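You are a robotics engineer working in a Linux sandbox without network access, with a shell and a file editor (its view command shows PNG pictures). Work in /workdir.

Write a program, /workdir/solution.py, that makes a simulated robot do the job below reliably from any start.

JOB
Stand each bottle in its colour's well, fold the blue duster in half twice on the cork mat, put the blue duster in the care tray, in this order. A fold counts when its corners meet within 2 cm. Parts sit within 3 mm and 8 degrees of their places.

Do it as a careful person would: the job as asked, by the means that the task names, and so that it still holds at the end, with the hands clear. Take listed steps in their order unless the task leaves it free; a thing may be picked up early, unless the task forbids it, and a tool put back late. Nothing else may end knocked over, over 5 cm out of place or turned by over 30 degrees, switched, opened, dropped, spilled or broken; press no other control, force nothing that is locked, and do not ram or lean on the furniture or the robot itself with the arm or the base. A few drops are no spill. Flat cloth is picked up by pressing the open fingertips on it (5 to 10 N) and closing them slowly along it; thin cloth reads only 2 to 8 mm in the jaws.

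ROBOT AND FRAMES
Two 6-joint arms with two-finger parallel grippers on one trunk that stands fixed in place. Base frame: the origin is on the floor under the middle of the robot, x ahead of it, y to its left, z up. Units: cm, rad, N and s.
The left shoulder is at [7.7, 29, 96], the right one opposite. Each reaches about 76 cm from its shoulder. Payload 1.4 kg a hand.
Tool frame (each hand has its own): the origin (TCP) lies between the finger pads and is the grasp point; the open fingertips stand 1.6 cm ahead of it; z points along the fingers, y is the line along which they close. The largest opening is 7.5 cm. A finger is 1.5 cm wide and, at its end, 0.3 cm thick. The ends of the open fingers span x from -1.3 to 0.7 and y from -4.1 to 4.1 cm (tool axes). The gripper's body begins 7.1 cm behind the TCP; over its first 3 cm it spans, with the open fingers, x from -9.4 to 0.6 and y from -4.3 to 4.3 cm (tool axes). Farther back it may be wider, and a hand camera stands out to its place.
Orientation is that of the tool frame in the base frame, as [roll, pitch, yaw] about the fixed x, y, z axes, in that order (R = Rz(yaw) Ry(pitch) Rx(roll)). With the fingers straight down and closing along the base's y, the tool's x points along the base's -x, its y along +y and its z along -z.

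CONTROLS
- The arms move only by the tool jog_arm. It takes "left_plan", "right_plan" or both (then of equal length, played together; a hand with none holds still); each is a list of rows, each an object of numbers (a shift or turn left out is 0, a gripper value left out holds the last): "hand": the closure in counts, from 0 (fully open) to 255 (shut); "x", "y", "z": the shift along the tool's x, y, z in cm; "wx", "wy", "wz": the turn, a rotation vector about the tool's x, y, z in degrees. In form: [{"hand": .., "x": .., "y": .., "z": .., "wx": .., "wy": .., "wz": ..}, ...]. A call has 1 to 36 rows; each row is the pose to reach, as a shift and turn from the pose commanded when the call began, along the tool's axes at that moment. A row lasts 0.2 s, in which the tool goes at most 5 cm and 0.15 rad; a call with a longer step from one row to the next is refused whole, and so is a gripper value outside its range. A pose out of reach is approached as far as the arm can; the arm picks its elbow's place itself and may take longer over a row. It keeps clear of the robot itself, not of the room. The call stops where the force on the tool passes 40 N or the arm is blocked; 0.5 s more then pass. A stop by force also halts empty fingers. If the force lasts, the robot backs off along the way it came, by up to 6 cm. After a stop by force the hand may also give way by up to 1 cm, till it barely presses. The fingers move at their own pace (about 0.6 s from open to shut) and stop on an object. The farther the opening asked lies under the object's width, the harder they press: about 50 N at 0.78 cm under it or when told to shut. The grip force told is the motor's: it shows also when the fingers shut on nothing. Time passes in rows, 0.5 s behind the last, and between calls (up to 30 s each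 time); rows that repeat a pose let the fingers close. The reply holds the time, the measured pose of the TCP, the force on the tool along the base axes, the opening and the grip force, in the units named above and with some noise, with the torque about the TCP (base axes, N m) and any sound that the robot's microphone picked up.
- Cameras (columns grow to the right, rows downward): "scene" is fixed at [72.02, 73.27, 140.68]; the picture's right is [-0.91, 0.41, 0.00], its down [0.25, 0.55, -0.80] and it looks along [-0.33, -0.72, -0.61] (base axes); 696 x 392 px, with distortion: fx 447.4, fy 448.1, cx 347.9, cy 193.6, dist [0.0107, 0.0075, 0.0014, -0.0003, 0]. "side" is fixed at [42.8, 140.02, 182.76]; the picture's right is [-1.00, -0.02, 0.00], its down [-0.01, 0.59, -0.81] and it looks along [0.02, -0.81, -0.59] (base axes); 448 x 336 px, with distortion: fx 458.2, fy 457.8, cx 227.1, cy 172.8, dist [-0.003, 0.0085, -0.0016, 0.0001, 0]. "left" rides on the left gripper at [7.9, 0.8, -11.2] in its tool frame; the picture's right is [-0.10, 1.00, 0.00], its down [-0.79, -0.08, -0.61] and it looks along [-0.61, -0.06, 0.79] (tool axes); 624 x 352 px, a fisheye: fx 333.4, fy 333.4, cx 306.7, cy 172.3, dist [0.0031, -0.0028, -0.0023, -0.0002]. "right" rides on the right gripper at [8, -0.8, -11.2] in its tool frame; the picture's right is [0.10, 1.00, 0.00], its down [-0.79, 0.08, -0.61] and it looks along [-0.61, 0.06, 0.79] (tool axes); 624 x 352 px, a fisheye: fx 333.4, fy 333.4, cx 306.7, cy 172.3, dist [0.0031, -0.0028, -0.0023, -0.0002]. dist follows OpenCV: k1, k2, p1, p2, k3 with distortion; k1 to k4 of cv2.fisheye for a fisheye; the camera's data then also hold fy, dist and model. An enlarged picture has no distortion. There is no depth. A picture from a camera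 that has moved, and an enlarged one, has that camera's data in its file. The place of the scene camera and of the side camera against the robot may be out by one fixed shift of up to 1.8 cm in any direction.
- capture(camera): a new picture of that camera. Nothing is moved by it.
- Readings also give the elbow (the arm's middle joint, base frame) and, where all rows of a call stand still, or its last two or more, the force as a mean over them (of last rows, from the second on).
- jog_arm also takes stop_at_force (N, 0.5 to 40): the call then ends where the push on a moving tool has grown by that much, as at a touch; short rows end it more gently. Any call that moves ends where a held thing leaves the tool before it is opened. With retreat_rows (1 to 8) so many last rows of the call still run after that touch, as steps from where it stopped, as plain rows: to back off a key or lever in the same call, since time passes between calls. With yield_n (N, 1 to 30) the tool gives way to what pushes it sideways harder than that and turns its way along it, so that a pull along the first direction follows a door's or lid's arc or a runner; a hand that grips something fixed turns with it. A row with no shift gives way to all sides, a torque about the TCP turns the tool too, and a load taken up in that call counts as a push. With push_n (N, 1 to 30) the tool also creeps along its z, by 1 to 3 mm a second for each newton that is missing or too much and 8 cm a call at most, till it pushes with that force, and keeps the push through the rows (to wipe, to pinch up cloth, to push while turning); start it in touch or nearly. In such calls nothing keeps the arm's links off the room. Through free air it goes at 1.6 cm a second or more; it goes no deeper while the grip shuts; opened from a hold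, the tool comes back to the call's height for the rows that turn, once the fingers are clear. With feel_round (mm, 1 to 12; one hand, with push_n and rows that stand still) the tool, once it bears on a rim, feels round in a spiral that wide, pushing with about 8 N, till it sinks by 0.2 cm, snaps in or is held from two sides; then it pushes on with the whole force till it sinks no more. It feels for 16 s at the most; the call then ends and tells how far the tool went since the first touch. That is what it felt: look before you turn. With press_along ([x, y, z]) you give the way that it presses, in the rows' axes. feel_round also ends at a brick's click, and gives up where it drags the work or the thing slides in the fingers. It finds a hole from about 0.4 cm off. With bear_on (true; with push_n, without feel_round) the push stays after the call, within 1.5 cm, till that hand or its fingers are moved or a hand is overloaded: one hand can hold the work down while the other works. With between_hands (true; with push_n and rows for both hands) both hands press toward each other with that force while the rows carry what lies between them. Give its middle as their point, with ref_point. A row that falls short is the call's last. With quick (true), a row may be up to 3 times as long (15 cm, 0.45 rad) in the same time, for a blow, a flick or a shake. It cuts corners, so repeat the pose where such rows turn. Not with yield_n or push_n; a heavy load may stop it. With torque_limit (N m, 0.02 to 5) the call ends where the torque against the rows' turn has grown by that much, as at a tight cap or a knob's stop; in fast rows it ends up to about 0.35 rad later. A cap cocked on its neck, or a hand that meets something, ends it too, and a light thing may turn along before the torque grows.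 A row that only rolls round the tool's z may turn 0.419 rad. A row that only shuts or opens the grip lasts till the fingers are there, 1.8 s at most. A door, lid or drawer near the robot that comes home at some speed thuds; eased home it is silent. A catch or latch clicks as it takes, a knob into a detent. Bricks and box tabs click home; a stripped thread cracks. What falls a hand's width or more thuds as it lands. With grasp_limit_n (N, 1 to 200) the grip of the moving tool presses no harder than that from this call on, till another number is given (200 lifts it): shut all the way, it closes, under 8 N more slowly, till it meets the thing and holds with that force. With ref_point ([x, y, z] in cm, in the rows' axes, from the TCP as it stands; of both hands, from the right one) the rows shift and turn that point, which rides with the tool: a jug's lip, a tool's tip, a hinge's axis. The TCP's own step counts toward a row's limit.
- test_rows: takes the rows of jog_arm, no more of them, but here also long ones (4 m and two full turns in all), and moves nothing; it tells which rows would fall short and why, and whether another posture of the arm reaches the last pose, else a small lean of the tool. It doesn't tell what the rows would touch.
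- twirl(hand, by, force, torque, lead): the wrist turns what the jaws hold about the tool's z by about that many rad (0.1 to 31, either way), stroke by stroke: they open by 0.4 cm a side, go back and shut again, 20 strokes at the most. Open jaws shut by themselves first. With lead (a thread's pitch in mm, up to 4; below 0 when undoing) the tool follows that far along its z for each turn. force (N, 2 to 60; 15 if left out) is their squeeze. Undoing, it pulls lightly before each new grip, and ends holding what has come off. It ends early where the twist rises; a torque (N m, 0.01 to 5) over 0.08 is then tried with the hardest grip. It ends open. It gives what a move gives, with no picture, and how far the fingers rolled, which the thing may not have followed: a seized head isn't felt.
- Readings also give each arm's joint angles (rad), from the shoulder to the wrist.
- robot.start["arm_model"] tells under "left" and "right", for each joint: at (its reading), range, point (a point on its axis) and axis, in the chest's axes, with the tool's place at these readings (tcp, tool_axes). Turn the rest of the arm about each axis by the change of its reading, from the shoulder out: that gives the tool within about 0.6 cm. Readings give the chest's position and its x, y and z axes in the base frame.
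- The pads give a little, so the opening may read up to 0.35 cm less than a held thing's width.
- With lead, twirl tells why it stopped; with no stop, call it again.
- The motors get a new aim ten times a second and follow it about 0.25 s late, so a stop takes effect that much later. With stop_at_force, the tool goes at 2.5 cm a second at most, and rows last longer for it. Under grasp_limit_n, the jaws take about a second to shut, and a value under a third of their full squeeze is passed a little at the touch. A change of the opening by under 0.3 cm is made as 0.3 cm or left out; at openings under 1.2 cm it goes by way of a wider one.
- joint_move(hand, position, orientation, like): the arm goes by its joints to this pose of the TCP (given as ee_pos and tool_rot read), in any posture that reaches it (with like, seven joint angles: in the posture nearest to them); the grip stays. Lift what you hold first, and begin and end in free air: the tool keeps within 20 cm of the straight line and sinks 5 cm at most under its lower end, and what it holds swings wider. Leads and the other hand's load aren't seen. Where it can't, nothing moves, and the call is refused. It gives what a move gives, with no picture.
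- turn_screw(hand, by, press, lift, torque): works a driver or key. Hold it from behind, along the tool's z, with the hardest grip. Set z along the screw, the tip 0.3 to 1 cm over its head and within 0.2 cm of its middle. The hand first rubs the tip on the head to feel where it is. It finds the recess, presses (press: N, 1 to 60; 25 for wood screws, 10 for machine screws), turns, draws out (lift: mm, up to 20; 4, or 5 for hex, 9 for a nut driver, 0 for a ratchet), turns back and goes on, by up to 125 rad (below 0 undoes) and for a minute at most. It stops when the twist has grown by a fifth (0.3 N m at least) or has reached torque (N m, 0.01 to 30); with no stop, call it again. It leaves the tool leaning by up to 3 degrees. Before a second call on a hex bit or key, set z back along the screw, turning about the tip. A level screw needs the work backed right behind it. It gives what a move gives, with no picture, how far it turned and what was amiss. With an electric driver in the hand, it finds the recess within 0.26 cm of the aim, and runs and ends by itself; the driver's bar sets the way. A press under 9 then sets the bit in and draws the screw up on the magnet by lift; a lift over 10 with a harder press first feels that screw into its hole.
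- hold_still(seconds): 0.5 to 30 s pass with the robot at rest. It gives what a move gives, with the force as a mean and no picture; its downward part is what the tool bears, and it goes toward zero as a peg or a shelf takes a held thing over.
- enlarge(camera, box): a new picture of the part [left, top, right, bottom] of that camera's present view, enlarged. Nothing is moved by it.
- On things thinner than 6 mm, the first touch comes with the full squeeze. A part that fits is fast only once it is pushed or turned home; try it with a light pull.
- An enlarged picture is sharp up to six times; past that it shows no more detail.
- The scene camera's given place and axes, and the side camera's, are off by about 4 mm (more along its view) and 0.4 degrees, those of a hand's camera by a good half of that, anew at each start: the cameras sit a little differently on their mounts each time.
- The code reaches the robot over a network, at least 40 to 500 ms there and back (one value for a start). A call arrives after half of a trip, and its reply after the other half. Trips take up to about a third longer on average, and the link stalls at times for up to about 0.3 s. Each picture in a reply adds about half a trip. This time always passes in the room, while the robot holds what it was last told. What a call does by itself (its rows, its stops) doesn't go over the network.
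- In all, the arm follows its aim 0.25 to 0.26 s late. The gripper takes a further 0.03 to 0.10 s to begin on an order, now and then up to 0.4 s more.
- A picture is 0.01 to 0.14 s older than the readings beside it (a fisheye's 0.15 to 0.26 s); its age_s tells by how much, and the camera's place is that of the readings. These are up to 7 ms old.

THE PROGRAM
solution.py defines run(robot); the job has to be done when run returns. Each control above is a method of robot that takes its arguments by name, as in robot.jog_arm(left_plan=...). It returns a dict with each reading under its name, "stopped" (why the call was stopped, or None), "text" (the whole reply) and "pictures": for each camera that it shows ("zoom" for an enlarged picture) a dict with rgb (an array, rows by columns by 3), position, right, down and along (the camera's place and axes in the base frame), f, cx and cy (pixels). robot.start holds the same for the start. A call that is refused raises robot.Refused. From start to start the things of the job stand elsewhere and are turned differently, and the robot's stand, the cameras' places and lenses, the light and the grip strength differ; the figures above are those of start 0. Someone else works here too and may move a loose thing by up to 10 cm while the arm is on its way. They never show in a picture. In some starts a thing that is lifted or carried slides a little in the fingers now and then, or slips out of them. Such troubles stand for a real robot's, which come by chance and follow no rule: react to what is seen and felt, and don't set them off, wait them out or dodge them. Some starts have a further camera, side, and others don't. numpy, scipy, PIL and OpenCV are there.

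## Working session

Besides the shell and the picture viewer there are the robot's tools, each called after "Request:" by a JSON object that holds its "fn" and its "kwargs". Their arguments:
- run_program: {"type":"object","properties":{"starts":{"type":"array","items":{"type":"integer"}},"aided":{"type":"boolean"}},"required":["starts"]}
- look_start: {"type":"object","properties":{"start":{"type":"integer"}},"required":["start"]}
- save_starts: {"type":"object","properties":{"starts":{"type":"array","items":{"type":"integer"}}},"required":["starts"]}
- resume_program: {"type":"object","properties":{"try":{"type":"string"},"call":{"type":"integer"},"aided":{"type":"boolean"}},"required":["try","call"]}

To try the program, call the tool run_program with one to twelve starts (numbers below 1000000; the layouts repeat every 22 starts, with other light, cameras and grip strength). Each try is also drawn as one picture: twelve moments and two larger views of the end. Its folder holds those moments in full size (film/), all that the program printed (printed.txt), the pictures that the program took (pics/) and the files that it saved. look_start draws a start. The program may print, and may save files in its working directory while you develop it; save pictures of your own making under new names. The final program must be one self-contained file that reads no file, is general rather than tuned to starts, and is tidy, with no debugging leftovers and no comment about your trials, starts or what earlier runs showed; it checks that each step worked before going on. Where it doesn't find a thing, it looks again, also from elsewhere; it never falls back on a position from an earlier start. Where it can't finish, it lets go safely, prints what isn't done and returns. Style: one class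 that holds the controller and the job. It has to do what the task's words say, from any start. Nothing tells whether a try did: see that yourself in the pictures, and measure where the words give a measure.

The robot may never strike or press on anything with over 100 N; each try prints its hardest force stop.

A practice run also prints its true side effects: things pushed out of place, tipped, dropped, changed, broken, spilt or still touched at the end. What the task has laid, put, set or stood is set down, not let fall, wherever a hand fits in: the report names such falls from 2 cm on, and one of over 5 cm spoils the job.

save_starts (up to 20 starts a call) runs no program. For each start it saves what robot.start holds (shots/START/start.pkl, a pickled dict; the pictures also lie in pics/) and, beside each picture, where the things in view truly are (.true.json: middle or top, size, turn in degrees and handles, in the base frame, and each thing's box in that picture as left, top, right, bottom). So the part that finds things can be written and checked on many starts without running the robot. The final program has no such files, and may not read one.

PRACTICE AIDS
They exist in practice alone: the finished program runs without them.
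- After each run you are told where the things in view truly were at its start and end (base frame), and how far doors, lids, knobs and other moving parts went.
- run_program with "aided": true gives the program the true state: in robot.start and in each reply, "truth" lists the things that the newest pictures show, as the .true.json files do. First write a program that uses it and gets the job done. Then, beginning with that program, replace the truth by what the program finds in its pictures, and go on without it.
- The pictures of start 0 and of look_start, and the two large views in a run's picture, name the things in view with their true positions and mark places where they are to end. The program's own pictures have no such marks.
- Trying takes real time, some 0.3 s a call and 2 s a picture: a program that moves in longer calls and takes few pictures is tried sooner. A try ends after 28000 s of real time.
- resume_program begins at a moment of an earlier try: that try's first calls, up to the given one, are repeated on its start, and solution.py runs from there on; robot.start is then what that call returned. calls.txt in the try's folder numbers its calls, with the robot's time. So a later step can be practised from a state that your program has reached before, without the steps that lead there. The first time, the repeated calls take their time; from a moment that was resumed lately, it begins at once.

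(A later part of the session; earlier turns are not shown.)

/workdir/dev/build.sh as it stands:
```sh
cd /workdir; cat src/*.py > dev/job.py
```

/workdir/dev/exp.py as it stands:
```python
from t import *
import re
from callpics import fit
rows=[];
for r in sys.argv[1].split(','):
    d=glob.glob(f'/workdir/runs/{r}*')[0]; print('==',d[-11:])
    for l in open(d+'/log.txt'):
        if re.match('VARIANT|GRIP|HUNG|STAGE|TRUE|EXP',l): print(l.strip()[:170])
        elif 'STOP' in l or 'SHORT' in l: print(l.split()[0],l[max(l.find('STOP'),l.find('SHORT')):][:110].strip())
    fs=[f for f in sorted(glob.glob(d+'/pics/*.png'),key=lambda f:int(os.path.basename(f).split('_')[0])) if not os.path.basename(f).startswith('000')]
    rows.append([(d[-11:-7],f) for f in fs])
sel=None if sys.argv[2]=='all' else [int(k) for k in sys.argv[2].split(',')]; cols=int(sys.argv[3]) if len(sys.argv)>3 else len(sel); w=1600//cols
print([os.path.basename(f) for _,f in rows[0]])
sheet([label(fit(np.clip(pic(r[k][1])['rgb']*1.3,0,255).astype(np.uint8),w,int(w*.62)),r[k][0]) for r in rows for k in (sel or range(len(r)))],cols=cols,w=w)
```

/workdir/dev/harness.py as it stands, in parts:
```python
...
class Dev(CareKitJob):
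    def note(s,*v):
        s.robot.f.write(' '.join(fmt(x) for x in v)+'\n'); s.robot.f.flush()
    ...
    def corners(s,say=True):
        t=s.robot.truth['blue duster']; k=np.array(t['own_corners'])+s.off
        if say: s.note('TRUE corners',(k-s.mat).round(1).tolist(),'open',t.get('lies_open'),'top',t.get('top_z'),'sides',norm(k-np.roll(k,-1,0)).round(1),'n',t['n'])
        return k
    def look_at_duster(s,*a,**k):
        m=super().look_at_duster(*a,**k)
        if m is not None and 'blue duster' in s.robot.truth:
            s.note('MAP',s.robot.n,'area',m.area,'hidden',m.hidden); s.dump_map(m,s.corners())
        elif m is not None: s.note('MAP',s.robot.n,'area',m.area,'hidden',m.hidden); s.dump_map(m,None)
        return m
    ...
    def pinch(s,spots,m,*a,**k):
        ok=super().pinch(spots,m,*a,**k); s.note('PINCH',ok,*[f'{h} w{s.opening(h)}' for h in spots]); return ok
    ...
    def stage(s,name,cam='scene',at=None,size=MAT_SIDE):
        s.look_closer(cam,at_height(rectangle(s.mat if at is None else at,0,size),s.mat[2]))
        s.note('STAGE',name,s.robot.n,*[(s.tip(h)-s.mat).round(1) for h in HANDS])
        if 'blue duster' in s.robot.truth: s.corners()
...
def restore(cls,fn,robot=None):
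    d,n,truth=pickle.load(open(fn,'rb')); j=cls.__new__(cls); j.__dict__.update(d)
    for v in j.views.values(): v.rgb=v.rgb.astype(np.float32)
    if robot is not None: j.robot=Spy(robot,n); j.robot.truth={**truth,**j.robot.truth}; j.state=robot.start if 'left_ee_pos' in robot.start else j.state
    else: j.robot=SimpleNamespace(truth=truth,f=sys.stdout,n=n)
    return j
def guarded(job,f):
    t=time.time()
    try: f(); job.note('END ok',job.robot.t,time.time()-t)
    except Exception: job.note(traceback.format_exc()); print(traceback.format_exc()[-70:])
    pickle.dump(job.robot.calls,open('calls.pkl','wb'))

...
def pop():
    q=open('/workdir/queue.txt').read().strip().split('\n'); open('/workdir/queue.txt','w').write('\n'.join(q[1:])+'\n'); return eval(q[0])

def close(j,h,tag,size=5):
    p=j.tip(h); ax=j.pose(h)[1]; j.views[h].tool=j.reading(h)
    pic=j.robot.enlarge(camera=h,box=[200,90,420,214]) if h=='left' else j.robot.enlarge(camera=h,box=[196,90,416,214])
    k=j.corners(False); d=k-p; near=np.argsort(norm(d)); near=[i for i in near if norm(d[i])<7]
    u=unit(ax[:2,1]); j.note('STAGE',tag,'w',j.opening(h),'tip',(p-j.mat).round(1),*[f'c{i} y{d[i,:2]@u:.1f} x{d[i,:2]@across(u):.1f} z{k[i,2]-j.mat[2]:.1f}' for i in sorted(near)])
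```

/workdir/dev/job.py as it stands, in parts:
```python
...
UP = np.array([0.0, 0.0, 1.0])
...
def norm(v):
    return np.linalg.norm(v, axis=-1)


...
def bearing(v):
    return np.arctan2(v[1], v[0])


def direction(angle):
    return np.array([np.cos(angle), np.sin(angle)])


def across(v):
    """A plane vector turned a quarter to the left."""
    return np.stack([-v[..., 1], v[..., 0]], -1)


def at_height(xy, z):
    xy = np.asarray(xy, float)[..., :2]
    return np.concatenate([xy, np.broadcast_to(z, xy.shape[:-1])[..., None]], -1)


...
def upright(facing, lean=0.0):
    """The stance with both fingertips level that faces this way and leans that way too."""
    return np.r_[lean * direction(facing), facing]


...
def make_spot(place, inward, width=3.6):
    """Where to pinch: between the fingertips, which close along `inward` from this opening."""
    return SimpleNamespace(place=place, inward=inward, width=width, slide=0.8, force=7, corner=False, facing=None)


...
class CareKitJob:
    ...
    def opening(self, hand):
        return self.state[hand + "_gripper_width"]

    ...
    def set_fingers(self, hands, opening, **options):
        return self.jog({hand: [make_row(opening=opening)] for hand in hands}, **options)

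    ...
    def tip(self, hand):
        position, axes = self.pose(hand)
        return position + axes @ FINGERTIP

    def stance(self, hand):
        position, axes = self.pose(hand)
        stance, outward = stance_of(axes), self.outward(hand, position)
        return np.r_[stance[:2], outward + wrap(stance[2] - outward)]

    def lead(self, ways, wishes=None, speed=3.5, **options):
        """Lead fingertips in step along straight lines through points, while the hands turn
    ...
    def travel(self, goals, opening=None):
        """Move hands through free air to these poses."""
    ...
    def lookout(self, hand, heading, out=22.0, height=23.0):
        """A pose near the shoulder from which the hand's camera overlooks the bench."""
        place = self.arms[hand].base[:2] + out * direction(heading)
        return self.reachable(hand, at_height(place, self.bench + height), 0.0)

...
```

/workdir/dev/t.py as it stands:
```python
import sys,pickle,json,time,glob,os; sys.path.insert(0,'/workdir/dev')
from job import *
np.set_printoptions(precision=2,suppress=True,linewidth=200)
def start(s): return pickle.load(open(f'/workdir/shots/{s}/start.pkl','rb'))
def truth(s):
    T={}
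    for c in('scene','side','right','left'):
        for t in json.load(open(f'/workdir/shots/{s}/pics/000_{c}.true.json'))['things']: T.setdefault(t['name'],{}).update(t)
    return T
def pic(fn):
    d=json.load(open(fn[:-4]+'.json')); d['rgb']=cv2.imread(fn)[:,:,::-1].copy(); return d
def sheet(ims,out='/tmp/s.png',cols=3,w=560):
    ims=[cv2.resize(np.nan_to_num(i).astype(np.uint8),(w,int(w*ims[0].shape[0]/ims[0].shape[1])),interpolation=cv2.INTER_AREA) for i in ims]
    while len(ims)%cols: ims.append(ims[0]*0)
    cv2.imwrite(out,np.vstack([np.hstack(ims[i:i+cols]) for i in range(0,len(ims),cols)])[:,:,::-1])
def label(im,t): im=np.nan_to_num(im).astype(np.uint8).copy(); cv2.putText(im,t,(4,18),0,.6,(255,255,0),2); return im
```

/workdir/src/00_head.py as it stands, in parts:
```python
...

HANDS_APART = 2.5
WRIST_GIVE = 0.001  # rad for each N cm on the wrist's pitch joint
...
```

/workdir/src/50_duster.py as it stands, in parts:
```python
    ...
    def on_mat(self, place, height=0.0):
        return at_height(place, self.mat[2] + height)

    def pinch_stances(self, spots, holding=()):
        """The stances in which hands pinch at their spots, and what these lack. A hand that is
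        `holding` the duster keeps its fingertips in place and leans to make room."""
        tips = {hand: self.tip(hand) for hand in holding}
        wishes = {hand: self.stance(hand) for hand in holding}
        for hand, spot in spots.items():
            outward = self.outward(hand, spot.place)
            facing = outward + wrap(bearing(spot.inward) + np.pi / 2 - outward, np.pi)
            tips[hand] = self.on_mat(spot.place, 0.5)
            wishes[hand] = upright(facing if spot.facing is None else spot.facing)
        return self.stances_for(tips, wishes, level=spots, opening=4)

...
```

```bash
cd /workdir/dev; python3 exp.py 044 1,2,3,4,5,6,7,8,9 3; grep "jog" ../runs/044_start4/log.txt | cut -c1-140
```

```text
== /044_start4
VARIANT {ck: 018_start4/ck153.pkl, n: 192, Wl: 14.30, Wr: 1.30, dl: 0, lean: 0.50, rf: 45, o: 1.50, wipe: 4.50, way: ((7, 8), (11.50, 13), (16, 9.50), (20, 6), (26.30, 2.
STAGE apex 194 [-3.5 -9.5 12.8] [-14.3 -10.5  13.6]
TRUE corners ((-13.80, -11.30, 14.60), (-14.80, -10.90, 14.30), (-18.20, 6.10, 0.70), (-18.70, 6.20, 0.10)) open 0.32 top 90.10 sides [ 1.1 22.   0.8 23.2] n 194
GRIP apex [  6. -19.  -6.] [ 12.  13. -16.] outline ((-18.70, 6.20), (-16.70, -11.30), (-2.00, -9.80), (-4.00, 7.30))
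#195 SHORT right(row 8: the arm would meet the other arm; short by 0.6 cm and 0.07 rad)
STAGE hover 196 [-4.5 -3.   7.4] [-15.   -4.3   7.9]
TRUE corners ((-14.80, -4.70, 9.00), (-15.60, -5.00, 8.30), (-18.20, 6.00, 0.80), (-18.70, 6.10, 0.10)) open 0.28 top 84.80 sides [ 1.1 13.6  0.9 14.5] n 196
STAGE hover w 0.26 tip [-15.   -4.3   7.9] c0 y-0.5 x-0.1 z9.1 c1 y-0.4 x0.9 z8.4
STAGE placed 199 [-5.3  4.5  2.8] [-15.7   3.1   3.6]
TRUE corners ((-15.40, 2.40, 4.80), (-16.00, 1.90, 3.90), (-18.10, 6.20, 1.00), (-18.70, 6.10, 0.10)) open 0.24 top 80.50 sides [1.2 5.6 1.1 6.8] n 199
GRIP placed [ -2. -30.   6.] [36. 28. 43.] outline ((-18.70, 6.10), (-17.50, -7.20), (-2.90, -5.90), (-4.00, 7.30))
STAGE placed w 0.26 tip [-15.7   3.1   3.6] c0 y-0.7 x0.2 z4.8 c1 y-0.7 x1.0 z3.9 c2 y3.9 x-0.3 z1.0 c3 y4.3 x0.2 z0.1
STAGE opened 202 [-1.   5.5  2.5] [-20.7   3.8   1.8]
TRUE corners ((-20.90, 5.20, 0.80), (-20.10, 4.30, 1.50), (-18.30, 6.30, 0.20), (-18.70, 6.10, 0.10)) open 0.29 top 76.90 sides [1.4 3.  0.5 2.5] n 202
STAGE wiped 204 [-4.4 10.   2.8] [-17.2   8.2   2.6]
TRUE corners ((-21.20, 5.10, 0.40), (-21.40, 4.50, 1.50), (-18.30, 6.30, 0.20), (-18.70, 6.10, 0.10)) open 0.30 top 76.90 sides [1.3 3.8 0.5 2.7] n 204
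STAGE wiped w 1.46 tip [-17.2   8.2   2.6] c0 y0.7 x5.0 z0.4 c1 y0.5 x5.5 z1.5 c2 y-0.5 x2.1 z0.2 c3 y-0.4 x2.5 z0.1
STAGE done 208 [-4.4 22.4 16.4] [-17.3   9.    7.6]
TRUE corners ((-21.20, 5.10, 0.40), (-21.40, 4.50, 1.50), (-18.30, 6.30, 0.20), (-18.70, 6.10, 0.10)) open 0.30 top 76.90 sides [1.3 3.8 0.5 2.7] n 208
GRIP done [ 9. 10. 20.] [36. 40. 45.] outline ((-22.50, 4.10), (-17.40, -8.20), (-3.10, -4.40), (-4.00, 7.30))
EXP 3.81
['233_zoom.png', '235_zoom.png', '237_zoom.png', '238_zoom.png', '240_zoom.png', '241_zoom.png', '243_zoom.png', '245_zoom.png', '246_zoom.png', '250_zoom.png']
  #193 t349.8 jog_arm n=9  l [54.41, 13.14, 88.87] F[-5.0, -0.5, -0.2] w0.24 | r [43.33, 11.86, 90.01] F[0.3, -2.0, -0.8] w0.26
  #195 t353.0 jog_arm n=10  l [53.52, 20.21, 83.05] F[-7.9, -2.2, 0.1] w0.24 | r [42.05, 18.39, 84.42] F[5.2, 3.0, -0.3] w0.26 SHORT right(r
  #198 t355.8 jog_arm n=4  l [52.71, 27.78, 78.41] F[-8.6, -2.4, 0.6] w0.24 | r [41.11, 25.51, 80.18] F[5.9, -1.6, 1.6] w0.26
  #201 t358.3 jog_arm n=1  l [56.77, 28.78, 78.37] F[0.7, -0.9, 0.3] w1.54 | r [36.21, 26.27, 78.48] F[0.3, -0.9, -0.7] w1.46
  #203 t360.5 jog_arm n=3  l [53.45, 33.29, 78.54] F[-2.6, -0.5, 0.5] w1.54 | r [39.58, 30.34, 79.16] F[-0.6, -1.2, 0.2] w1.46
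  #206 t363.1 jog_arm n=3  l [53.35, 33.88, 84.13] F[2.3, 1.0, -0.3] w1.54 | r [39.52, 31.01, 84.12] F[-0.1, -3.4, 0.1] w1.46
  #207 t365.4 jog_arm n=7  l [53.43, 44.83, 92.68] F[-2.4, -0.6, -0.9] w1.54
```

View /tmp/s.png

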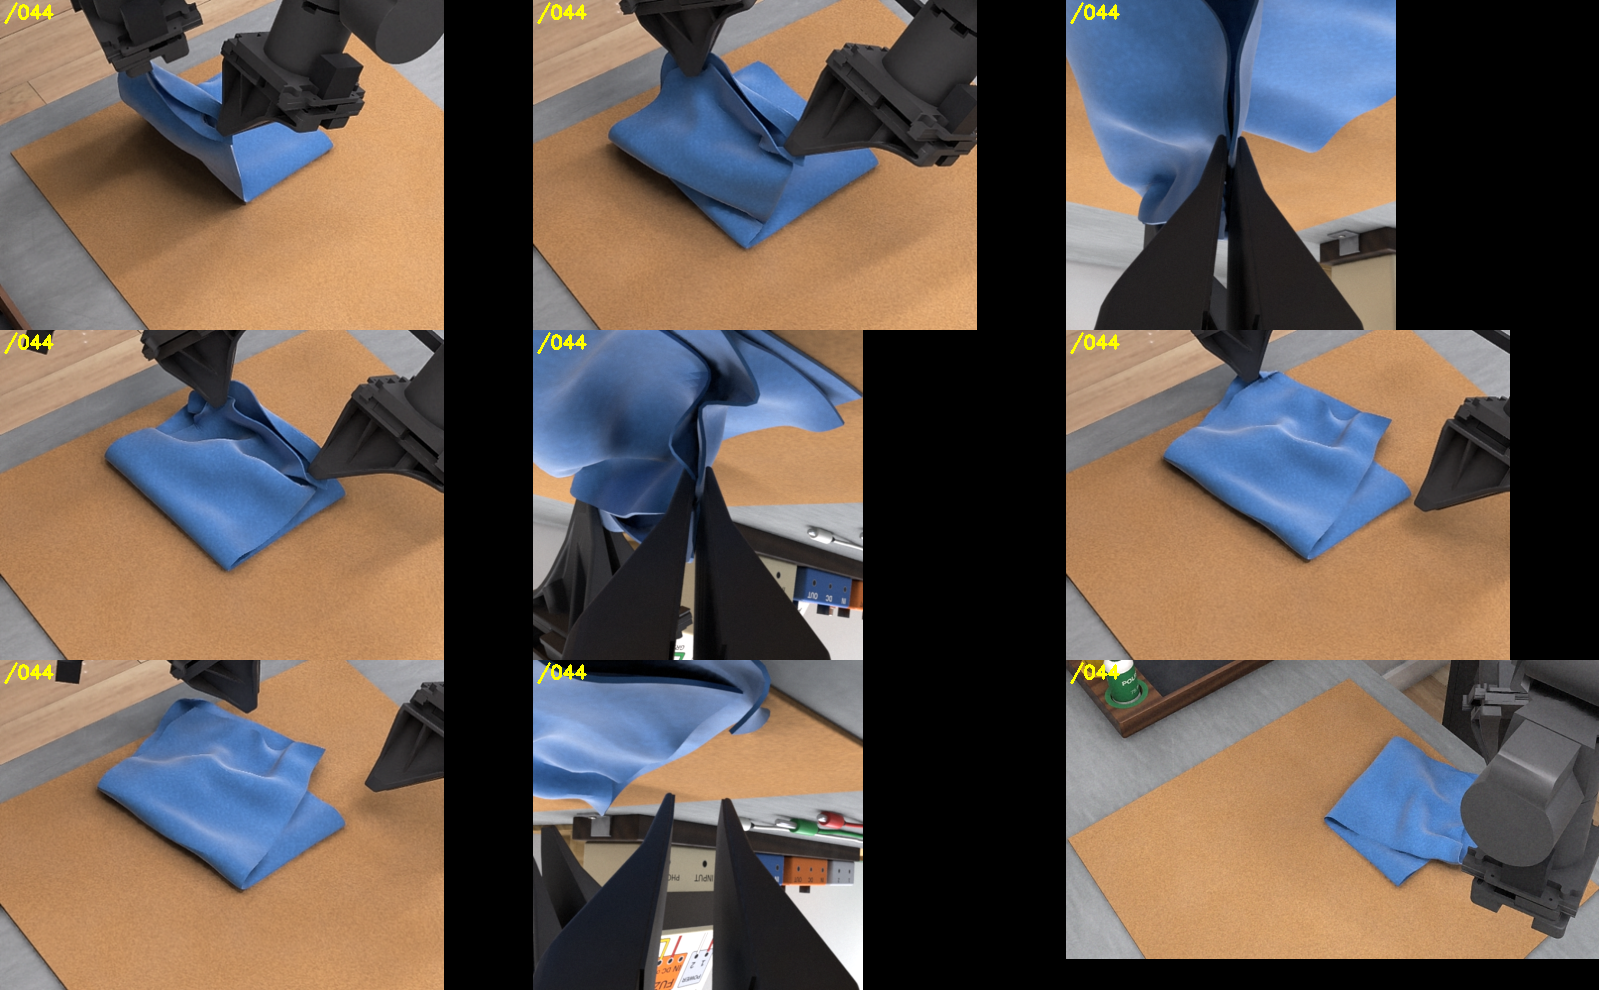

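```bash
cd /workdir; sed -i 's/^HANDS_APART = 2.5/HANDS_APART = 3.8/' src/00_head.py; sh dev/build.sh
cat > queue.txt <<'E'
dict(ck='018_start4/ck153.pkl',n=192,Wl=12.8,Wr=2.3,dl=0,lean=.5,rf=45,o=1.5,wipe=4.5,way=[(7,8),(11.5,13),(16,9.5),(20,6),(26.3,2.6)])
dict(ck='018_start4/ck153.pkl',n=192,Wl=12.8,Wr=2.3,dl=0,lean=.5,rf=0,o=2.5,wipe=4.5,way=[(7,8),(11.5,13),(16,9.5),(20,6),(26.3,3.2)])
E
```

```text
(no output)
```

Request:
{"fn": "resume_program", "kwargs": {"try": "040_start4", "call": 192, "aided": true}}

```text
start 4: the program ran to its end; ended at 367 s after 16 calls; force stops 0; side effects: none; picture: runs/045_start4/film.png
truly, at the start (base frame, cm): polish bottle middle [37.4, -1.9, 79.4], turned 148.0 degrees; fret oil bottle middle [57.1, -3.9, 79.4], turned -33.0 degrees; cleaner bottle middle [44.4, -4.2, 79.4], turned -89.0 degrees; blue duster middle [61.3, 23.6, 76.3], its own corners [[66.2, 26.1, 74.7], [57.7, 30.4, 74.4], [67.0, 19.7, 77.0], [62.8, 12.9, 74.4]], 22% lying open; cork mat top [58.0, 22.5, 74.3], turned -90.0 degrees; care tray top [49.0, -20.0, 74.6], turned -90.0 degrees; care tray middle [52.0, -20.0, 75.5], turned -90.0 degrees; red plug middle [47.0, 54.2, 74.6], turned 90.0 degrees; yellow plug middle [42.2, 55.2, 74.6], turned 90.0 degrees
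truly, at the end (base frame, cm): polish bottle middle [63.6, -12.6, 80.0], turned 122.0 degrees; fret oil bottle middle [63.6, -20.0, 80.0], turned -14.0 degrees; cleaner bottle middle [63.6, -27.4, 80.0], turned -120.0 degrees; blue duster middle [46.4, 23.2, 74.9], its own corners [[39.5, 28.7, 75.3], [39.2, 28.5, 76.0], [39.7, 28.9, 74.5], [39.3, 28.7, 74.4]], 27% lying open; cork mat top [58.0, 22.5, 74.3], turned -90.0 degrees; care tray top [49.0, -20.0, 74.6], turned -90.0 degrees; red plug middle [47.0, 54.2, 74.6], turned 90.0 degrees; white plug middle [56.6, 55.0, 74.6], turned 90.0 degrees; green plug middle [51.8, 57.6, 74.6], turned 90.0 degrees; yellow plug middle [42.2, 55.2, 74.6], turned 90.0 degrees
```

Request:
{"fn": "resume_program", "kwargs": {"try": "040_start4", "call": 192, "aided": true}}

```text
start 4: the program ran to its end; ended at 365 s after 16 calls; force stops 0; side effects: none; picture: runs/046_start4/film.png
truly, at the start (base frame, cm): polish bottle middle [37.4, -1.9, 79.4], turned 148.0 degrees; fret oil bottle middle [57.1, -3.9, 79.4], turned -33.0 degrees; cleaner bottle middle [44.4, -4.2, 79.4], turned -89.0 degrees; blue duster middle [61.3, 23.6, 76.3], its own corners [[66.2, 26.1, 74.7], [57.7, 30.4, 74.4], [67.0, 19.7, 77.0], [62.8, 12.9, 74.4]], 22% lying open; cork mat top [58.0, 22.5, 74.3], turned -90.0 degrees; care tray top [49.0, -20.0, 74.6], turned -90.0 degrees; care tray middle [52.0, -20.0, 75.5], turned -90.0 degrees; red plug middle [47.0, 54.2, 74.6], turned 90.0 degrees; yellow plug middle [42.2, 55.2, 74.6], turned 90.0 degrees
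truly, at the end (base frame, cm): polish bottle middle [63.6, -12.6, 80.0], turned 122.0 degrees; fret oil bottle middle [63.6, -20.0, 80.0], turned -14.0 degrees; cleaner bottle middle [63.6, -27.4, 80.0], turned -120.0 degrees; blue duster middle [46.5, 23.6, 74.8], its own corners [[39.2, 29.9, 74.8], [39.2, 30.0, 75.8], [39.8, 28.8, 74.5], [39.3, 28.7, 74.4]], 28% lying open; cork mat top [58.0, 22.5, 74.3], turned -90.0 degrees; care tray top [49.0, -20.0, 74.6], turned -90.0 degrees; red plug middle [47.0, 54.2, 74.6], turned 90.0 degrees; white plug middle [56.6, 55.0, 74.6], turned 90.0 degrees; green plug middle [51.8, 57.6, 74.6], turned 90.0 degrees; yellow plug middle [42.2, 55.2, 74.6], turned 90.0 degrees
```

```bash
cd /workdir/dev; python3 exp.py 045,046 2,4,6,7 4; grep -h "jog" ../runs/04[56]_start4/log.txt | cut -c1-140
```

```text
== /045_start4
VARIANT {ck: 018_start4/ck153.pkl, n: 192, Wl: 12.80, Wr: 2.30, dl: 0, lean: 0.50, rf: 45, o: 1.50, wipe: 4.50, way: ((7, 8), (11.50, 13), (16, 9.50), (20, 6), (26.30, 2.
STAGE apex 194 [-4.  -9.2 13.1] [-14.1 -10.7  13.4]
TRUE corners ((-13.80, -11.30, 14.50), (-14.80, -11.00, 14.20), (-18.20, 6.00, 0.90), (-18.70, 6.20, 0.10)) open 0.32 top 90.00 sides [ 1.1 21.9  1.  23.2] n 194
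GRIP apex [  3. -28.  -4.] [ 15.  13. -10.] outline ((-18.70, 6.20), (-16.60, -11.60), (-2.50, -9.40), (-4.00, 7.30))
STAGE hover 196 [-5.2 -1.6  5.8] [-15.1  -2.4   6.2]
TRUE corners ((-15.10, -2.70, 7.30), (-15.80, -3.20, 6.50), (-18.20, 6.00, 0.80), (-18.70, 6.20, 0.10)) open 0.28 top 83.00 sides [ 1.2 11.1  0.9 12. ] n 196
STAGE hover w 0.26 tip [-15.1  -2.4   6.2] c0 y-0.2 x0.2 z7.3 c1 y-0.2 x1.0 z6.5
STAGE placed 199 [-5.8  4.7  2.6] [-15.5   3.8   2.6]
TRUE corners ((-15.50, 3.30, 3.60), (-16.10, 2.80, 2.70), (-18.10, 6.40, 0.70), (-18.70, 6.20, 0.10)) open 0.24 top 79.50 sides [1.2 4.6 0.9 5.6] n 199
GRIP placed [ -1. -31.   4.] [35. 29. 46.] outline ((-18.70, 6.20), (-17.70, -6.90), (-3.00, -5.80), (-4.00, 7.30))
STAGE placed w 0.26 tip [-15.5   3.8   2.6] c0 y-0.4 x0.4 z3.6 c1 y-0.3 x1.1 z2.7 c2 y3.6 x0.1 z0.7 c3 y3.9 x0.7 z0.1
STAGE opened 202 [-4.7  4.9  2.5] [-16.9   4.2   2. ]
TRUE corners ((-17.40, 3.60, 3.20), (-17.20, 2.80, 2.80), (-18.30, 6.40, 0.50), (-18.70, 6.20, 0.10)) open 0.25 top 78.40 sides [0.9 4.4 0.6 4.2] n 202
STAGE wiped 204 [-6.1  9.4  2.4] [-16.4   8.3   2.6]
TRUE corners ((-18.50, 6.20, 1.00), (-18.80, 6.00, 1.70), (-18.30, 6.40, 0.20), (-18.70, 6.20, 0.10)) open 0.27 top 78.10 sides [0.8 1.6 0.5 0.9] n 204
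STAGE wiped w 1.46 tip [-16.4   8.3   2.6] c0 y0.0 x3.0 z1.0 c1 y0.1 x3.4 z1.7 c2 y0.0 x2.7 z0.2 c3 y0.2 x3.2 z0.1
STAGE done 208 [-5.8 22.4 16.8] [-16.4   9.3   7.9]
TRUE corners ((-18.50, 6.20, 1.00), (-18.80, 6.00, 1.70), (-18.30, 6.40, 0.20), (-18.70, 6.20, 0.10)) open 0.27 top 78.10 sides [0.8 1.6 0.5 0.9] n 208
GRIP done [ 8.  6. 18.] [37. 42. 45.] outline ((-19.90, 6.00), (-17.60, -7.40), (-3.00, -5.70), (-4.00, 7.30))
EXP 1.63
== /046_start4
VARIANT {ck: 018_start4/ck153.pkl, n: 192, Wl: 12.80, Wr: 2.30, dl: 0, lean: 0.50, rf: 0, o: 2.50, wipe: 4.50, way: ((7, 8), (11.50, 13), (16, 9.50), (20, 6), (26.30, 3.2
STAGE apex 194 [-4.1 -9.4 13.2] [-13.9 -10.4  13.4]
TRUE corners ((-13.60, -11.30, 14.40), (-14.50, -10.60, 14.30), (-18.20, 6.00, 0.90), (-18.70, 6.20, 0.10)) open 0.31 top 89.90 sides [ 1.1 21.7  1.  23.2] n 194
GRIP apex [  5. -25.  -5.] [ 10.  12. -32.] outline ((-18.70, 6.20), (-16.80, -10.80), (-2.60, -9.60), (-4.00, 7.30))
STAGE hover 196 [-5.1 -1.4  5.9] [-15.3  -2.6   6.1]
TRUE corners ((-15.20, -3.20, 7.20), (-16.10, -3.00, 6.60), (-18.20, 6.00, 0.80), (-18.70, 6.20, 0.10)) open 0.28 top 83.00 sides [ 1.1 10.9  0.9 12.3] n 196
STAGE hover w 0.26 tip [-15.3  -2.6   6.1] c0 y-0.6 x-0.1 z7.2 c1 y-0.4 x0.8 z6.6
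STAGE placed 199 [-5.7  4.7  3.1] [-16.    3.9   3.3]
TRUE corners ((-15.80, 3.00, 4.30), (-16.70, 3.30, 3.60), (-18.10, 6.30, 0.80), (-18.70, 6.20, 0.10)) open 0.24 top 80.00 sides [1.2 4.3 0.9 6. ] n 199
GRIP placed [  2. -29.   5.] [34. 22. -5.] outline ((-18.70, 6.20), (-17.60, -7.10), (-3.00, -5.60), (-4.00, 7.30))
STAGE placed w 0.26 tip [-16.    3.9   3.3] c0 y-0.9 x-0.1 z4.3 c1 y-0.5 x0.7 z3.6 c2 y2.5 x2.0 z0.8 c3 y2.5 x2.6 z0.1
STAGE opened 202 [-4.9  4.9  2.8] [-16.6   4.    3.1]
TRUE corners ((-17.30, 3.70, 3.60), (-18.70, 4.70, 1.50), (-18.20, 6.30, 0.20), (-18.70, 6.20, 0.10)) open 0.24 top 78.60 sides [2.7 2.1 0.5 4.5] n 202
STAGE wiped 204 [-5.6  9.7  3.8] [-16.6   8.4   2.8]
TRUE corners ((-18.80, 7.40, 0.50), (-18.80, 7.50, 1.50), (-18.20, 6.30, 0.20), (-18.70, 6.20, 0.10)) open 0.28 top 76.50 sides [1.  1.9 0.5 1.3] n 204
STAGE wiped w 2.47 tip [-16.6   8.4   2.8] c0 y-0.7 x2.3 z0.5 c1 y-0.6 x2.3 z1.5 c2 y-1.9 x1.8 z0.2 c3 y-2.0 x2.3 z0.1
STAGE done 208 [-6.  22.3 16.8] [-16.6   9.3   8.2]
TRUE corners ((-18.80, 7.40, 0.50), (-18.80, 7.50, 1.50), (-18.20, 6.30, 0.20), (-18.70, 6.20, 0.10)) open 0.28 top 76.50 sides [1.  1.9 0.5 1.3] n 208
GRIP done [ 7.  5. 19.] [39. 34. -7.] outline ((-19.50, 7.20), (-17.70, -7.10), (-3.00, -5.50), (-5.70, 9.60))
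EXP 1.91
['233_zoom.png', '235_zoom.png', '237_zoom.png', '238_zoom.png', '240_zoom.png', '241_zoom.png', '243_zoom.png', '245_zoom.png', '246_zoom.png', '250_zoom.png']
  #193 t349.7 jog_arm n=8  l [53.96, 13.68, 89.04] F[-3.6, -0.4, -0.3] w0.24 | r [43.43, 11.74, 89.87] F[-1.4, -2.6, -1.0] w0.26
  #195 t353.1 jog_arm n=9  l [52.61, 21.88, 81.28] F[-3.0, -1.4, 0.4] w0.24 | r [41.88, 20.22, 82.71] F[0.5, 0.0, -0.6] w0.26
  #198 t356.0 jog_arm n=4  l [52.15, 28.01, 78.28] F[-3.0, -1.1, -0.3] w0.24 | r [41.3, 26.26, 79.13] F[4.0, 2.8, 0.8] w0.26
  #201 t358.5 jog_arm n=1  l [53.21, 28.24, 78.19] F[0.5, -0.8, 0.4] w1.54 | r [39.98, 26.61, 78.57] F[0.6, -0.5, -0.7] w1.46
  #203 t360.8 jog_arm n=3  l [51.72, 32.78, 78.13] F[0.3, 0.4, -0.1] w1.54 | r [40.41, 30.48, 79.23] F[-1.6, -3.4, 0.4] w1.46
  #206 t363.4 jog_arm n=3  l [51.81, 33.7, 84.23] F[-1.2, 0.0, -0.5] w1.54 | r [40.36, 31.25, 84.46] F[1.9, 0.6, -0.1] w1.46
  #207 t366.1 jog_arm n=7  l [52.06, 44.89, 93.04] F[1.4, 0.5, 0.1] w1.54
  #193 t349.4 jog_arm n=7  l [53.86, 13.39, 89.2] F[1.6, -1.3, 0.4] w0.24 | r [43.72, 11.97, 89.86] F[-1.0, -2.1, -0.7] w0.26
  #195 t352.3 jog_arm n=7  l [52.82, 21.79, 81.58] F[-1.2, -1.4, 0.4] w0.24 | r [41.71, 20.05, 82.66] F[-1.2, -2.2, -0.2] w0.26
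  #198 t355.2 jog_arm n=4  l [52.21, 27.98, 78.81] F[-2.7, -1.4, -0.3] w0.24 | r [40.88, 26.26, 79.85] F[-0.1, -2.6, 2.5] w0.26
  #201 t357.7 jog_arm n=1  l [52.94, 28.16, 78.51] F[1.9, -0.6, 0.2] w2.54 | r [40.25, 26.41, 79.73] F[0.2, -1.3, -0.7] w2.47
  #203 t359.8 jog_arm n=3  l [52.2, 33.08, 79.55] F[1.7, 0.6, -0.1] w2.54 | r [40.18, 30.52, 79.42] F[0.9, 1.5, -0.2] w2.47
  #206 t362.4 jog_arm n=3  l [51.86, 33.67, 84.71] F[-2.8, -0.5, -0.1] w2.54 | r [40.26, 31.19, 84.75] F[-0.4, -3.6, 0.0] w2.47
  #207 t364.7 jog_arm n=7  l [51.89, 44.83, 93.01] F[-1.2, -0.3, -0.6] w2.54
```

View /tmp/s.png

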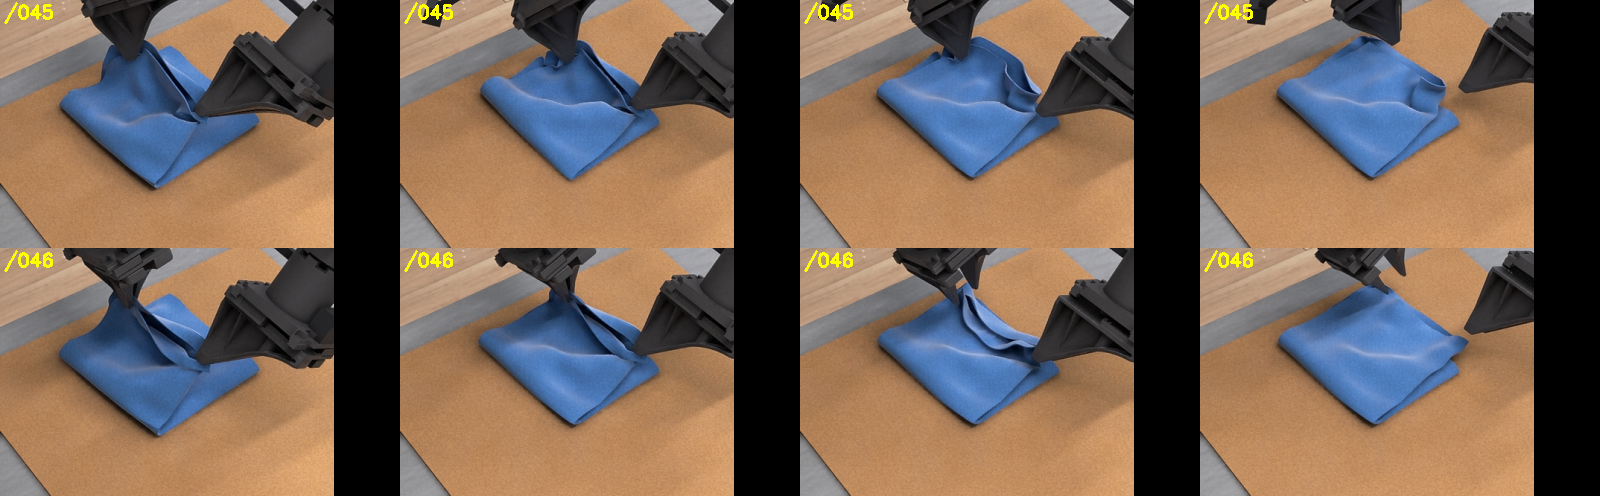

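```bash
cd /workdir; cat > solution.py <<'E'
import sys; sys.path.insert(0,'/workdir/dev')
from harness import *
def run(robot):
    v=pop(); j=restore(Dev,'/workdir/runs/'+v['ck'],robot); j.robot.n=v['n']; j.note('VARIANT',v); h='right'; z0=j.mat[2]
    def G(tag):
        t=j.robot.truth['blue duster']; k=j.corners(False)
        j.note('GRIP',tag,j.opening(h),np.degrees(j.stance(h)).round(),'outline',(np.array(t['corners'])+j.off-j.mat).round(1)[:,:2].tolist(),'EXP',norm(k[:,None]-k).max(),norm((k[:,None]-k)[...,:2]).max())
    def f():
        j.travel({'left':j.lookout('left',0.1)})
        m=j.look_at_duster(())
        n=direction(np.radians(96)); M=j.mat[:2]+[-10.3,-6.3]; w=v['w']
        sp=make_spot(M+(v['a']-w/2)*n,n,w); sp.slide=1
        j.shift_seen=lambda *a: np.zeros(2)
        j.pinch({h:sp},m,lift=1.5); close(j,h,'held'); G('held')
        st={h:upright(j.stance(h)[2])}; B=at_height(j.tray.bed,z0); p=at_height(j.tip(h),z0); Y=np.array([0,1.,0]); H=v['H']
        j.lead({h:[p-2*Y+5*UP,p-6*Y+H*UP]},st); j.stage('up','side',at=j.tip(h),size=30); G('up')
        j.lead({h:[B+v['y1']*Y+H*UP]},{h:upright(0)}); j.stage('over','side',at=j.tip(h),size=30); G('over')
        j.lead({h:[B+y*Y+z*UP for y,z in v['way']]},{h:upright(0)},speed=2.5); j.stage('down','side',at=B,size=30); G('down')
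        j.set_fingers([h],5); j.lead({h:[j.tip(h)+8*UP]}); j.stage('done','side',at=B,size=30); G('done'); j.stage('done',at=B,size=30)
    guarded(j,f)
E
cat > queue.txt <<'E'
dict(ck='046_start4/ck208.pkl',n=208,w=6,a=4,H=10,y1=8,way=[(0,8),(-4,4),(-5,2.2)])
dict(ck='046_start4/ck208.pkl',n=208,w=6,a=4,H=19,y1=7,way=[(5,13),(-3,4),(-5,2.2)])
E
```

```text
(no output)
```

Request:
{"fn": "resume_program", "kwargs": {"try": "046_start4", "call": 208, "aided": true}}

```text
start 4: the program ran to its end; ended at 397 s after 20 calls; force stops 0; side effects: none; picture: runs/047_start4/film.png
truly, at the start (base frame, cm): polish bottle middle [37.4, -1.9, 79.4], turned 148.0 degrees; fret oil bottle middle [57.1, -3.9, 79.4], turned -33.0 degrees; cleaner bottle middle [44.4, -4.2, 79.4], turned -89.0 degrees; blue duster middle [61.3, 23.6, 76.3], its own corners [[66.2, 26.1, 74.7], [57.7, 30.4, 74.4], [67.0, 19.7, 77.0], [62.8, 12.9, 74.4]], 22% lying open; cork mat top [58.0, 22.5, 74.3], turned -90.0 degrees; care tray top [49.0, -20.0, 74.6], turned -90.0 degrees; care tray middle [52.0, -20.0, 75.5], turned -90.0 degrees; red plug middle [47.0, 54.2, 74.6], turned 90.0 degrees; yellow plug middle [42.2, 55.2, 74.6], turned 90.0 degrees
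truly, at the end (base frame, cm): polish bottle middle [63.6, -12.6, 80.0], turned 122.0 degrees; fret oil bottle middle [63.6, -20.0, 80.0], turned -14.0 degrees; cleaner bottle middle [63.6, -27.4, 80.0], turned -120.0 degrees; blue duster middle [47.5, -20.6, 75.2], its own corners [[39.3, -16.3, 75.4], [40.0, -15.9, 76.5], [40.3, -15.6, 74.8], [40.1, -14.6, 74.7]], 26% lying open; cork mat top [58.0, 22.5, 74.3], turned -90.0 degrees; care tray top [49.0, -20.0, 74.6], turned -90.0 degrees; care tray middle [52.0, -20.0, 75.5], turned -90.0 degrees; yellow plug middle [42.2, 55.2, 74.6], turned 90.0 degrees; red plug middle [47.0, 54.2, 74.6], turned 90.0 degrees; green plug middle [51.8, 57.6, 74.6], turned 90.0 degrees; white plug middle [56.6, 55.0, 74.6], turned 90.0 degrees
```

Request:
{"fn": "resume_program", "kwargs": {"try": "046_start4", "call": 208, "aided": true}}

```text
start 4: the program ran to its end; ended at 398 s after 20 calls; force stops 0; side effects: none; picture: runs/048_start4/film.png
truly, at the start (base frame, cm): polish bottle middle [37.4, -1.9, 79.4], turned 148.0 degrees; fret oil bottle middle [57.1, -3.9, 79.4], turned -33.0 degrees; cleaner bottle middle [44.4, -4.2, 79.4], turned -89.0 degrees; blue duster middle [61.3, 23.6, 76.3], its own corners [[66.2, 26.1, 74.7], [57.7, 30.4, 74.4], [67.0, 19.7, 77.0], [62.8, 12.9, 74.4]], 22% lying open; cork mat top [58.0, 22.5, 74.3], turned -90.0 degrees; care tray top [49.0, -20.0, 74.6], turned -90.0 degrees; care tray middle [52.0, -20.0, 75.5], turned -90.0 degrees; red plug middle [47.0, 54.2, 74.6], turned 90.0 degrees; yellow plug middle [42.2, 55.2, 74.6], turned 90.0 degrees
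truly, at the end (base frame, cm): polish bottle middle [63.6, -12.6, 80.0], turned 122.0 degrees; fret oil bottle middle [63.6, -20.0, 80.0], turned -14.0 degrees; cleaner bottle middle [63.6, -27.4, 80.0], turned -120.0 degrees; blue duster middle [46.3, -21.0, 75.6], its own corners [[38.8, -17.5, 74.9], [38.3, -17.1, 75.9], [42.3, -21.1, 74.7], [46.3, -22.9, 74.7]], 24% lying open; cork mat top [58.0, 22.5, 74.3], turned -90.0 degrees; care tray top [49.0, -20.0, 74.6], turned -90.0 degrees; care tray middle [52.0, -20.0, 75.5], turned -90.0 degrees; yellow plug middle [42.2, 55.2, 74.6], turned 90.0 degrees; red plug middle [47.0, 54.2, 74.6], turned 90.0 degrees; green plug middle [51.8, 57.6, 74.6], turned 90.0 degrees; white plug middle [56.6, 55.0, 74.6], turned 90.0 degrees
```

```bash
cd /workdir/dev; sed -i 's/print(l.strip()\[:170\])/print(l.strip()[:190])/' exp.py; python3 exp.py 047,048 3,4,5,6,7,8 6
```

```text
== /047_start4
VARIANT {ck: 046_start4/ck208.pkl, n: 208, w: 6, a: 4, H: 10, y1: 8, way: ((0, 8), (-4, 4), (-5, 2.20))}
TRUE corners ((-18.80, 7.40, 0.50), (-18.80, 7.50, 1.50), (-18.20, 6.30, 0.20), (-18.70, 6.20, 0.10)) open 0.28 top 76.50 sides [1.  1.9 0.5 1.3] n 211
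#215 SHORT right(row 10: the arm is stretched; short by 0.2 cm and 0.0 rad)
#217 SHORT right(row 1: the arm is stretched; short by 0.9 cm and 0.0 rad)
STAGE held w 0.36 tip [-10.2  -3.7   0.6]
GRIP held 0.36 [36. 12. 17.] outline ((-19.50, 6.00), (-15.90, -6.90), (-4.60, -5.90), (-6.20, 9.30)) EXP 1.84 0.91
STAGE up 220 [-29.5  10.5  21.4] [-11.  -10.4   7.4]
TRUE corners ((-19.60, -3.90, 0.70), (-19.40, -3.40, 1.70), (-19.00, -3.90, 0.20), (-19.30, -3.50, 0.10)) open 0.20 top 84.30 sides [1.1 1.6 0.5 0.8] n 220
GRIP up 0.34 [26.  6. 18.] outline ((-20.10, -4.00), (-17.10, -12.80), (-5.60, -13.00), (-4.50, -1.90)) EXP 1.63 0.64
STAGE over 222 [-29.5  10.5  21.3] [ -8.9 -34.7  10.1]
TRUE corners ((-18.90, -29.30, 3.80), (-18.20, -28.70, 3.50), (-18.30, -30.00, 2.20), (-18.80, -29.80, 1.00)) open 0.15 top 88.70 sides [1.  1.8 1.3 2.8] n 222
GRIP over 0.34 [ 0. -0. -0.] outline ((-19.20, -29.70), (-15.70, -34.30), (-4.40, -36.30), (-7.10, -24.90)) EXP 2.85 1.30
STAGE down 224 [-29.5  10.5  21.3] [ -8.9 -47.5   2.5]
TRUE corners ((-18.50, -39.00, 1.20), (-17.90, -38.60, 2.20), (-17.70, -38.20, 0.50), (-17.90, -37.20, 0.40)) open 0.21 top 81.60 sides [1.2 1.8 1.  2.1] n 224
GRIP down 0.34 [ 0. -0. -0.] outline ((-17.90, -37.20), (-15.30, -47.10), (-3.60, -46.80), (-3.30, -35.60)) EXP 2.28 1.90
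STAGE done 227 [-29.5  10.5  21.3] [ -9.1 -47.5  10. ]
TRUE corners ((-18.70, -38.80, 1.10), (-18.00, -38.40, 2.20), (-17.70, -38.10, 0.50), (-17.90, -37.10, 0.40)) open 0.26 top 77.40 sides [1.4 1.8 1.  2. ] n 227
GRIP done 4.97 [-1.  0. -0.] outline ((-17.90, -37.10), (-15.80, -51.60), (-3.30, -47.80), (-3.20, -35.50)) EXP 2.22 1.88
STAGE done 228 [-29.5  10.5  21.3] [ -9.1 -47.5  10. ]
TRUE corners ((-18.70, -38.80, 1.10), (-18.00, -38.40, 2.20), (-17.70, -38.10, 0.50), (-17.90, -37.10, 0.40)) open 0.26 top 77.40 sides [1.4 1.8 1.  2. ] n 228
== /048_start4
VARIANT {ck: 046_start4/ck208.pkl, n: 208, w: 6, a: 4, H: 19, y1: 7, way: ((5, 13), (-3, 4), (-5, 2.20))}
TRUE corners ((-18.80, 7.40, 0.50), (-18.80, 7.50, 1.50), (-18.20, 6.30, 0.20), (-18.70, 6.20, 0.10)) open 0.28 top 76.50 sides [1.  1.9 0.5 1.3] n 211
#215 SHORT right(row 10: the arm is stretched; short by 0.2 cm and 0.0 rad)
#217 SHORT right(row 1: the arm is stretched; short by 0.9 cm and 0.017 rad)
STAGE held w 0.36 tip [-10.   -3.6   0.6]
GRIP held 0.36 [36. 12. 17.] outline ((-19.60, 6.00), (-15.40, -7.40), (-4.40, -6.10), (-6.10, 9.40)) EXP 1.86 1.10
STAGE up 220 [-29.5  10.5  21.3] [-10.5 -10.   16. ]
TRUE corners ((-17.60, -14.80, 5.90), (-17.30, -14.60, 5.20), (-15.60, -16.00, 3.70), (-13.30, -16.40, 3.10)) open 0.09 top 92.70 sides [0.8 2.7 2.4 5.4] n 220
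GRIP up 0.36 [21. 20. 14.] outline ((-17.80, -14.20), (-15.60, -16.00), (-5.20, -12.70), (-8.00, -6.40)) EXP 5.37 4.59
STAGE over 222 [-29.5  10.5  21.3] [ -8.7 -35.4  19.1]
TRUE corners ((-16.50, -38.70, 10.60), (-17.00, -39.50, 10.30), (-15.10, -41.30, 8.60), (-12.00, -41.30, 8.00)) open 0.10 top 97.40 sides [1.  3.1 3.2 5.8] n 222
GRIP over 0.36 [ 7.  3. -0.] outline ((-15.50, -33.50), (-15.10, -41.30), (-4.70, -39.10), (-8.70, -31.90)) EXP 5.81 5.31
STAGE down 224 [-29.5  10.5  21.3] [ -9.  -47.4   2.8]
TRUE corners ((-19.10, -40.40, 1.00), (-19.60, -40.00, 1.60), (-15.60, -43.60, 0.40), (-11.70, -45.40, 0.40)) open 0.21 top 81.30 sides [0.9 5.5 4.3 9. ] n 224
GRIP down 0.36 [ 0.  0. -0.] outline ((-19.60, -40.00), (-13.30, -50.80), (-4.90, -47.10), (-8.20, -33.80)) EXP 9.64 9.57
STAGE done 227 [-29.5  10.5  21.3] [ -9.1 -47.5  10.4]
TRUE corners ((-19.20, -40.00, 0.60), (-19.70, -39.60, 1.60), (-15.70, -43.60, 0.40), (-11.70, -45.40, 0.40)) open 0.24 top 78.00 sides [1.2 5.8 4.4 9.2] n 227
GRIP done 4.99 [-1. -0. -0.] outline ((-19.70, -39.60), (-14.50, -53.00), (-4.30, -46.90), (-7.70, -33.40)) EXP 9.95 9.88
STAGE done 228 [-29.5  10.5  21.3] [ -9.1 -47.5  10.4]
TRUE corners ((-19.20, -40.00, 0.60), (-19.70, -39.60, 1.60), (-15.70, -43.60, 0.40), (-11.70, -45.40, 0.40)) open 0.24 top 78.00 sides [1.2 5.8 4.4 9.2] n 228
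['251_zoom.png', '253_zoom.png', '254_zoom.png', '261_zoom.png', '264_zoom.png', '266_zoom.png', '268_zoom.png', '271_zoom.png', '272_zoom.png']
```

View /tmp/s.png

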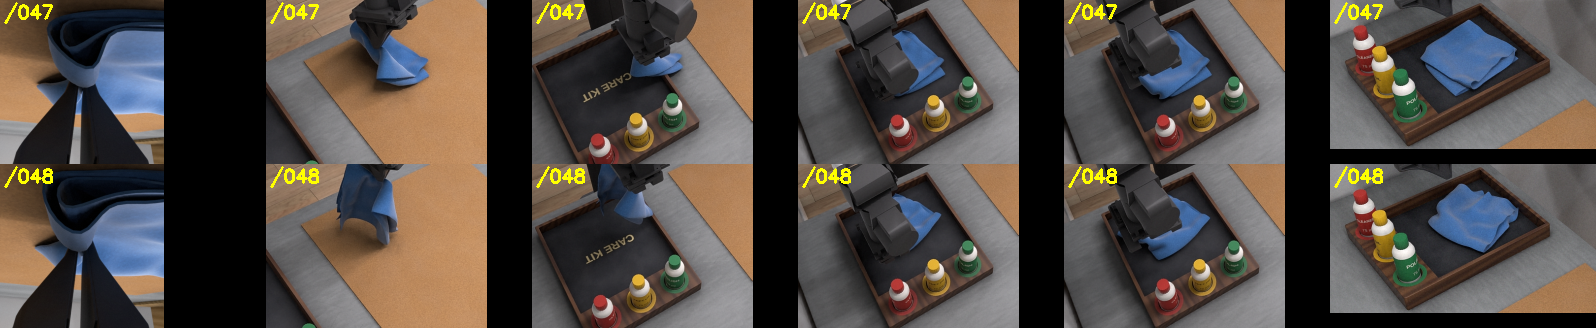

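```bash
cd /workdir; python3 - <<'E'
s=open('solution.py').read()
s=s.replace("""sp=make_spot(M+(v['a']-w/2)*n,n,w); sp.slide=1
""","""sp=make_spot(M+(v['a']-w/2)*n,n,w); sp.slide=1
        if v['kind']=='ridge': sp=make_spot(M+v['a']*n+v.get('b',0)*across(n),across(n),w); sp.slide=0; sp.facing=bearing(n)
        sp.force=v.get('F',7)
""")
s=s.replace("st={h:upright(j.stance(h)[2])}","st={h:upright(j.stance(h)[2])}; end={h:upright(np.pi/2 if v['kind']=='ridge' else 0)}").replace("{h:upright(0)}","end")
s=s.replace("p-2*Y+5*UP,p-6*Y+H*UP","p-3*Y+3*UP,p-10*Y+H*UP")
s=s.replace("j.set_fingers([h],5)","j.set_fingers([h],6)")
open('solution.py','w').write(s)
s=open('src/50_duster.py').read()
s=s.replace("tips[hand] = self.on_mat(spot.place, 0.5)","tips[hand] = self.on_mat(spot.place + direction(outward), -0.5)")
open('src/50_duster.py','w').write(s)
E
sh dev/build.sh
cat > queue.txt <<'E'
dict(ck='046_start4/ck208.pkl',n=208,kind='ridge',w=6,a=1.0,H=6,y1=8,way=[(0,6),(-5,4),(-6.5,2.2)])
E
```

```text
(no output)
```

Request:
{"fn": "resume_program", "kwargs": {"try": "046_start4", "call": 208, "aided": true}}

```text
start 4: the program ran to its end; ended at 400 s after 20 calls; force stops 0; side effects: none; picture: runs/049_start4/film.png
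truly, at the start (base frame, cm): polish bottle middle [37.4, -1.9, 79.4], turned 148.0 degrees; fret oil bottle middle [57.1, -3.9, 79.4], turned -33.0 degrees; cleaner bottle middle [44.4, -4.2, 79.4], turned -89.0 degrees; blue duster middle [61.3, 23.6, 76.3], its own corners [[66.2, 26.1, 74.7], [57.7, 30.4, 74.4], [67.0, 19.7, 77.0], [62.8, 12.9, 74.4]], 22% lying open; cork mat top [58.0, 22.5, 74.3], turned -90.0 degrees; care tray top [49.0, -20.0, 74.6], turned -90.0 degrees; care tray middle [52.0, -20.0, 75.5], turned -90.0 degrees; red plug middle [47.0, 54.2, 74.6], turned 90.0 degrees; yellow plug middle [42.2, 55.2, 74.6], turned 90.0 degrees
truly, at the end (base frame, cm): polish bottle middle [63.6, -12.6, 80.0], turned 122.0 degrees; fret oil bottle middle [63.6, -20.0, 80.0], turned -14.0 degrees; cleaner bottle middle [63.6, -27.4, 80.0], turned -120.0 degrees; blue duster middle [47.7, -21.9, 75.3], its own corners [[39.4, -17.0, 75.1], [39.8, -15.9, 76.0], [40.5, -18.0, 74.9], [40.2, -18.3, 74.7]], 27% lying open; cork mat top [58.0, 22.5, 74.3], turned -90.0 degrees; care tray top [49.0, -20.0, 74.6], turned -90.0 degrees; care tray middle [52.0, -20.0, 75.5], turned -90.0 degrees; yellow plug middle [42.2, 55.2, 74.6], turned 90.0 degrees; red plug middle [47.0, 54.2, 74.6], turned 90.0 degrees; green plug middle [51.8, 57.6, 74.6], turned 90.0 degrees; white plug middle [56.6, 55.0, 74.6], turned 90.0 degrees
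```

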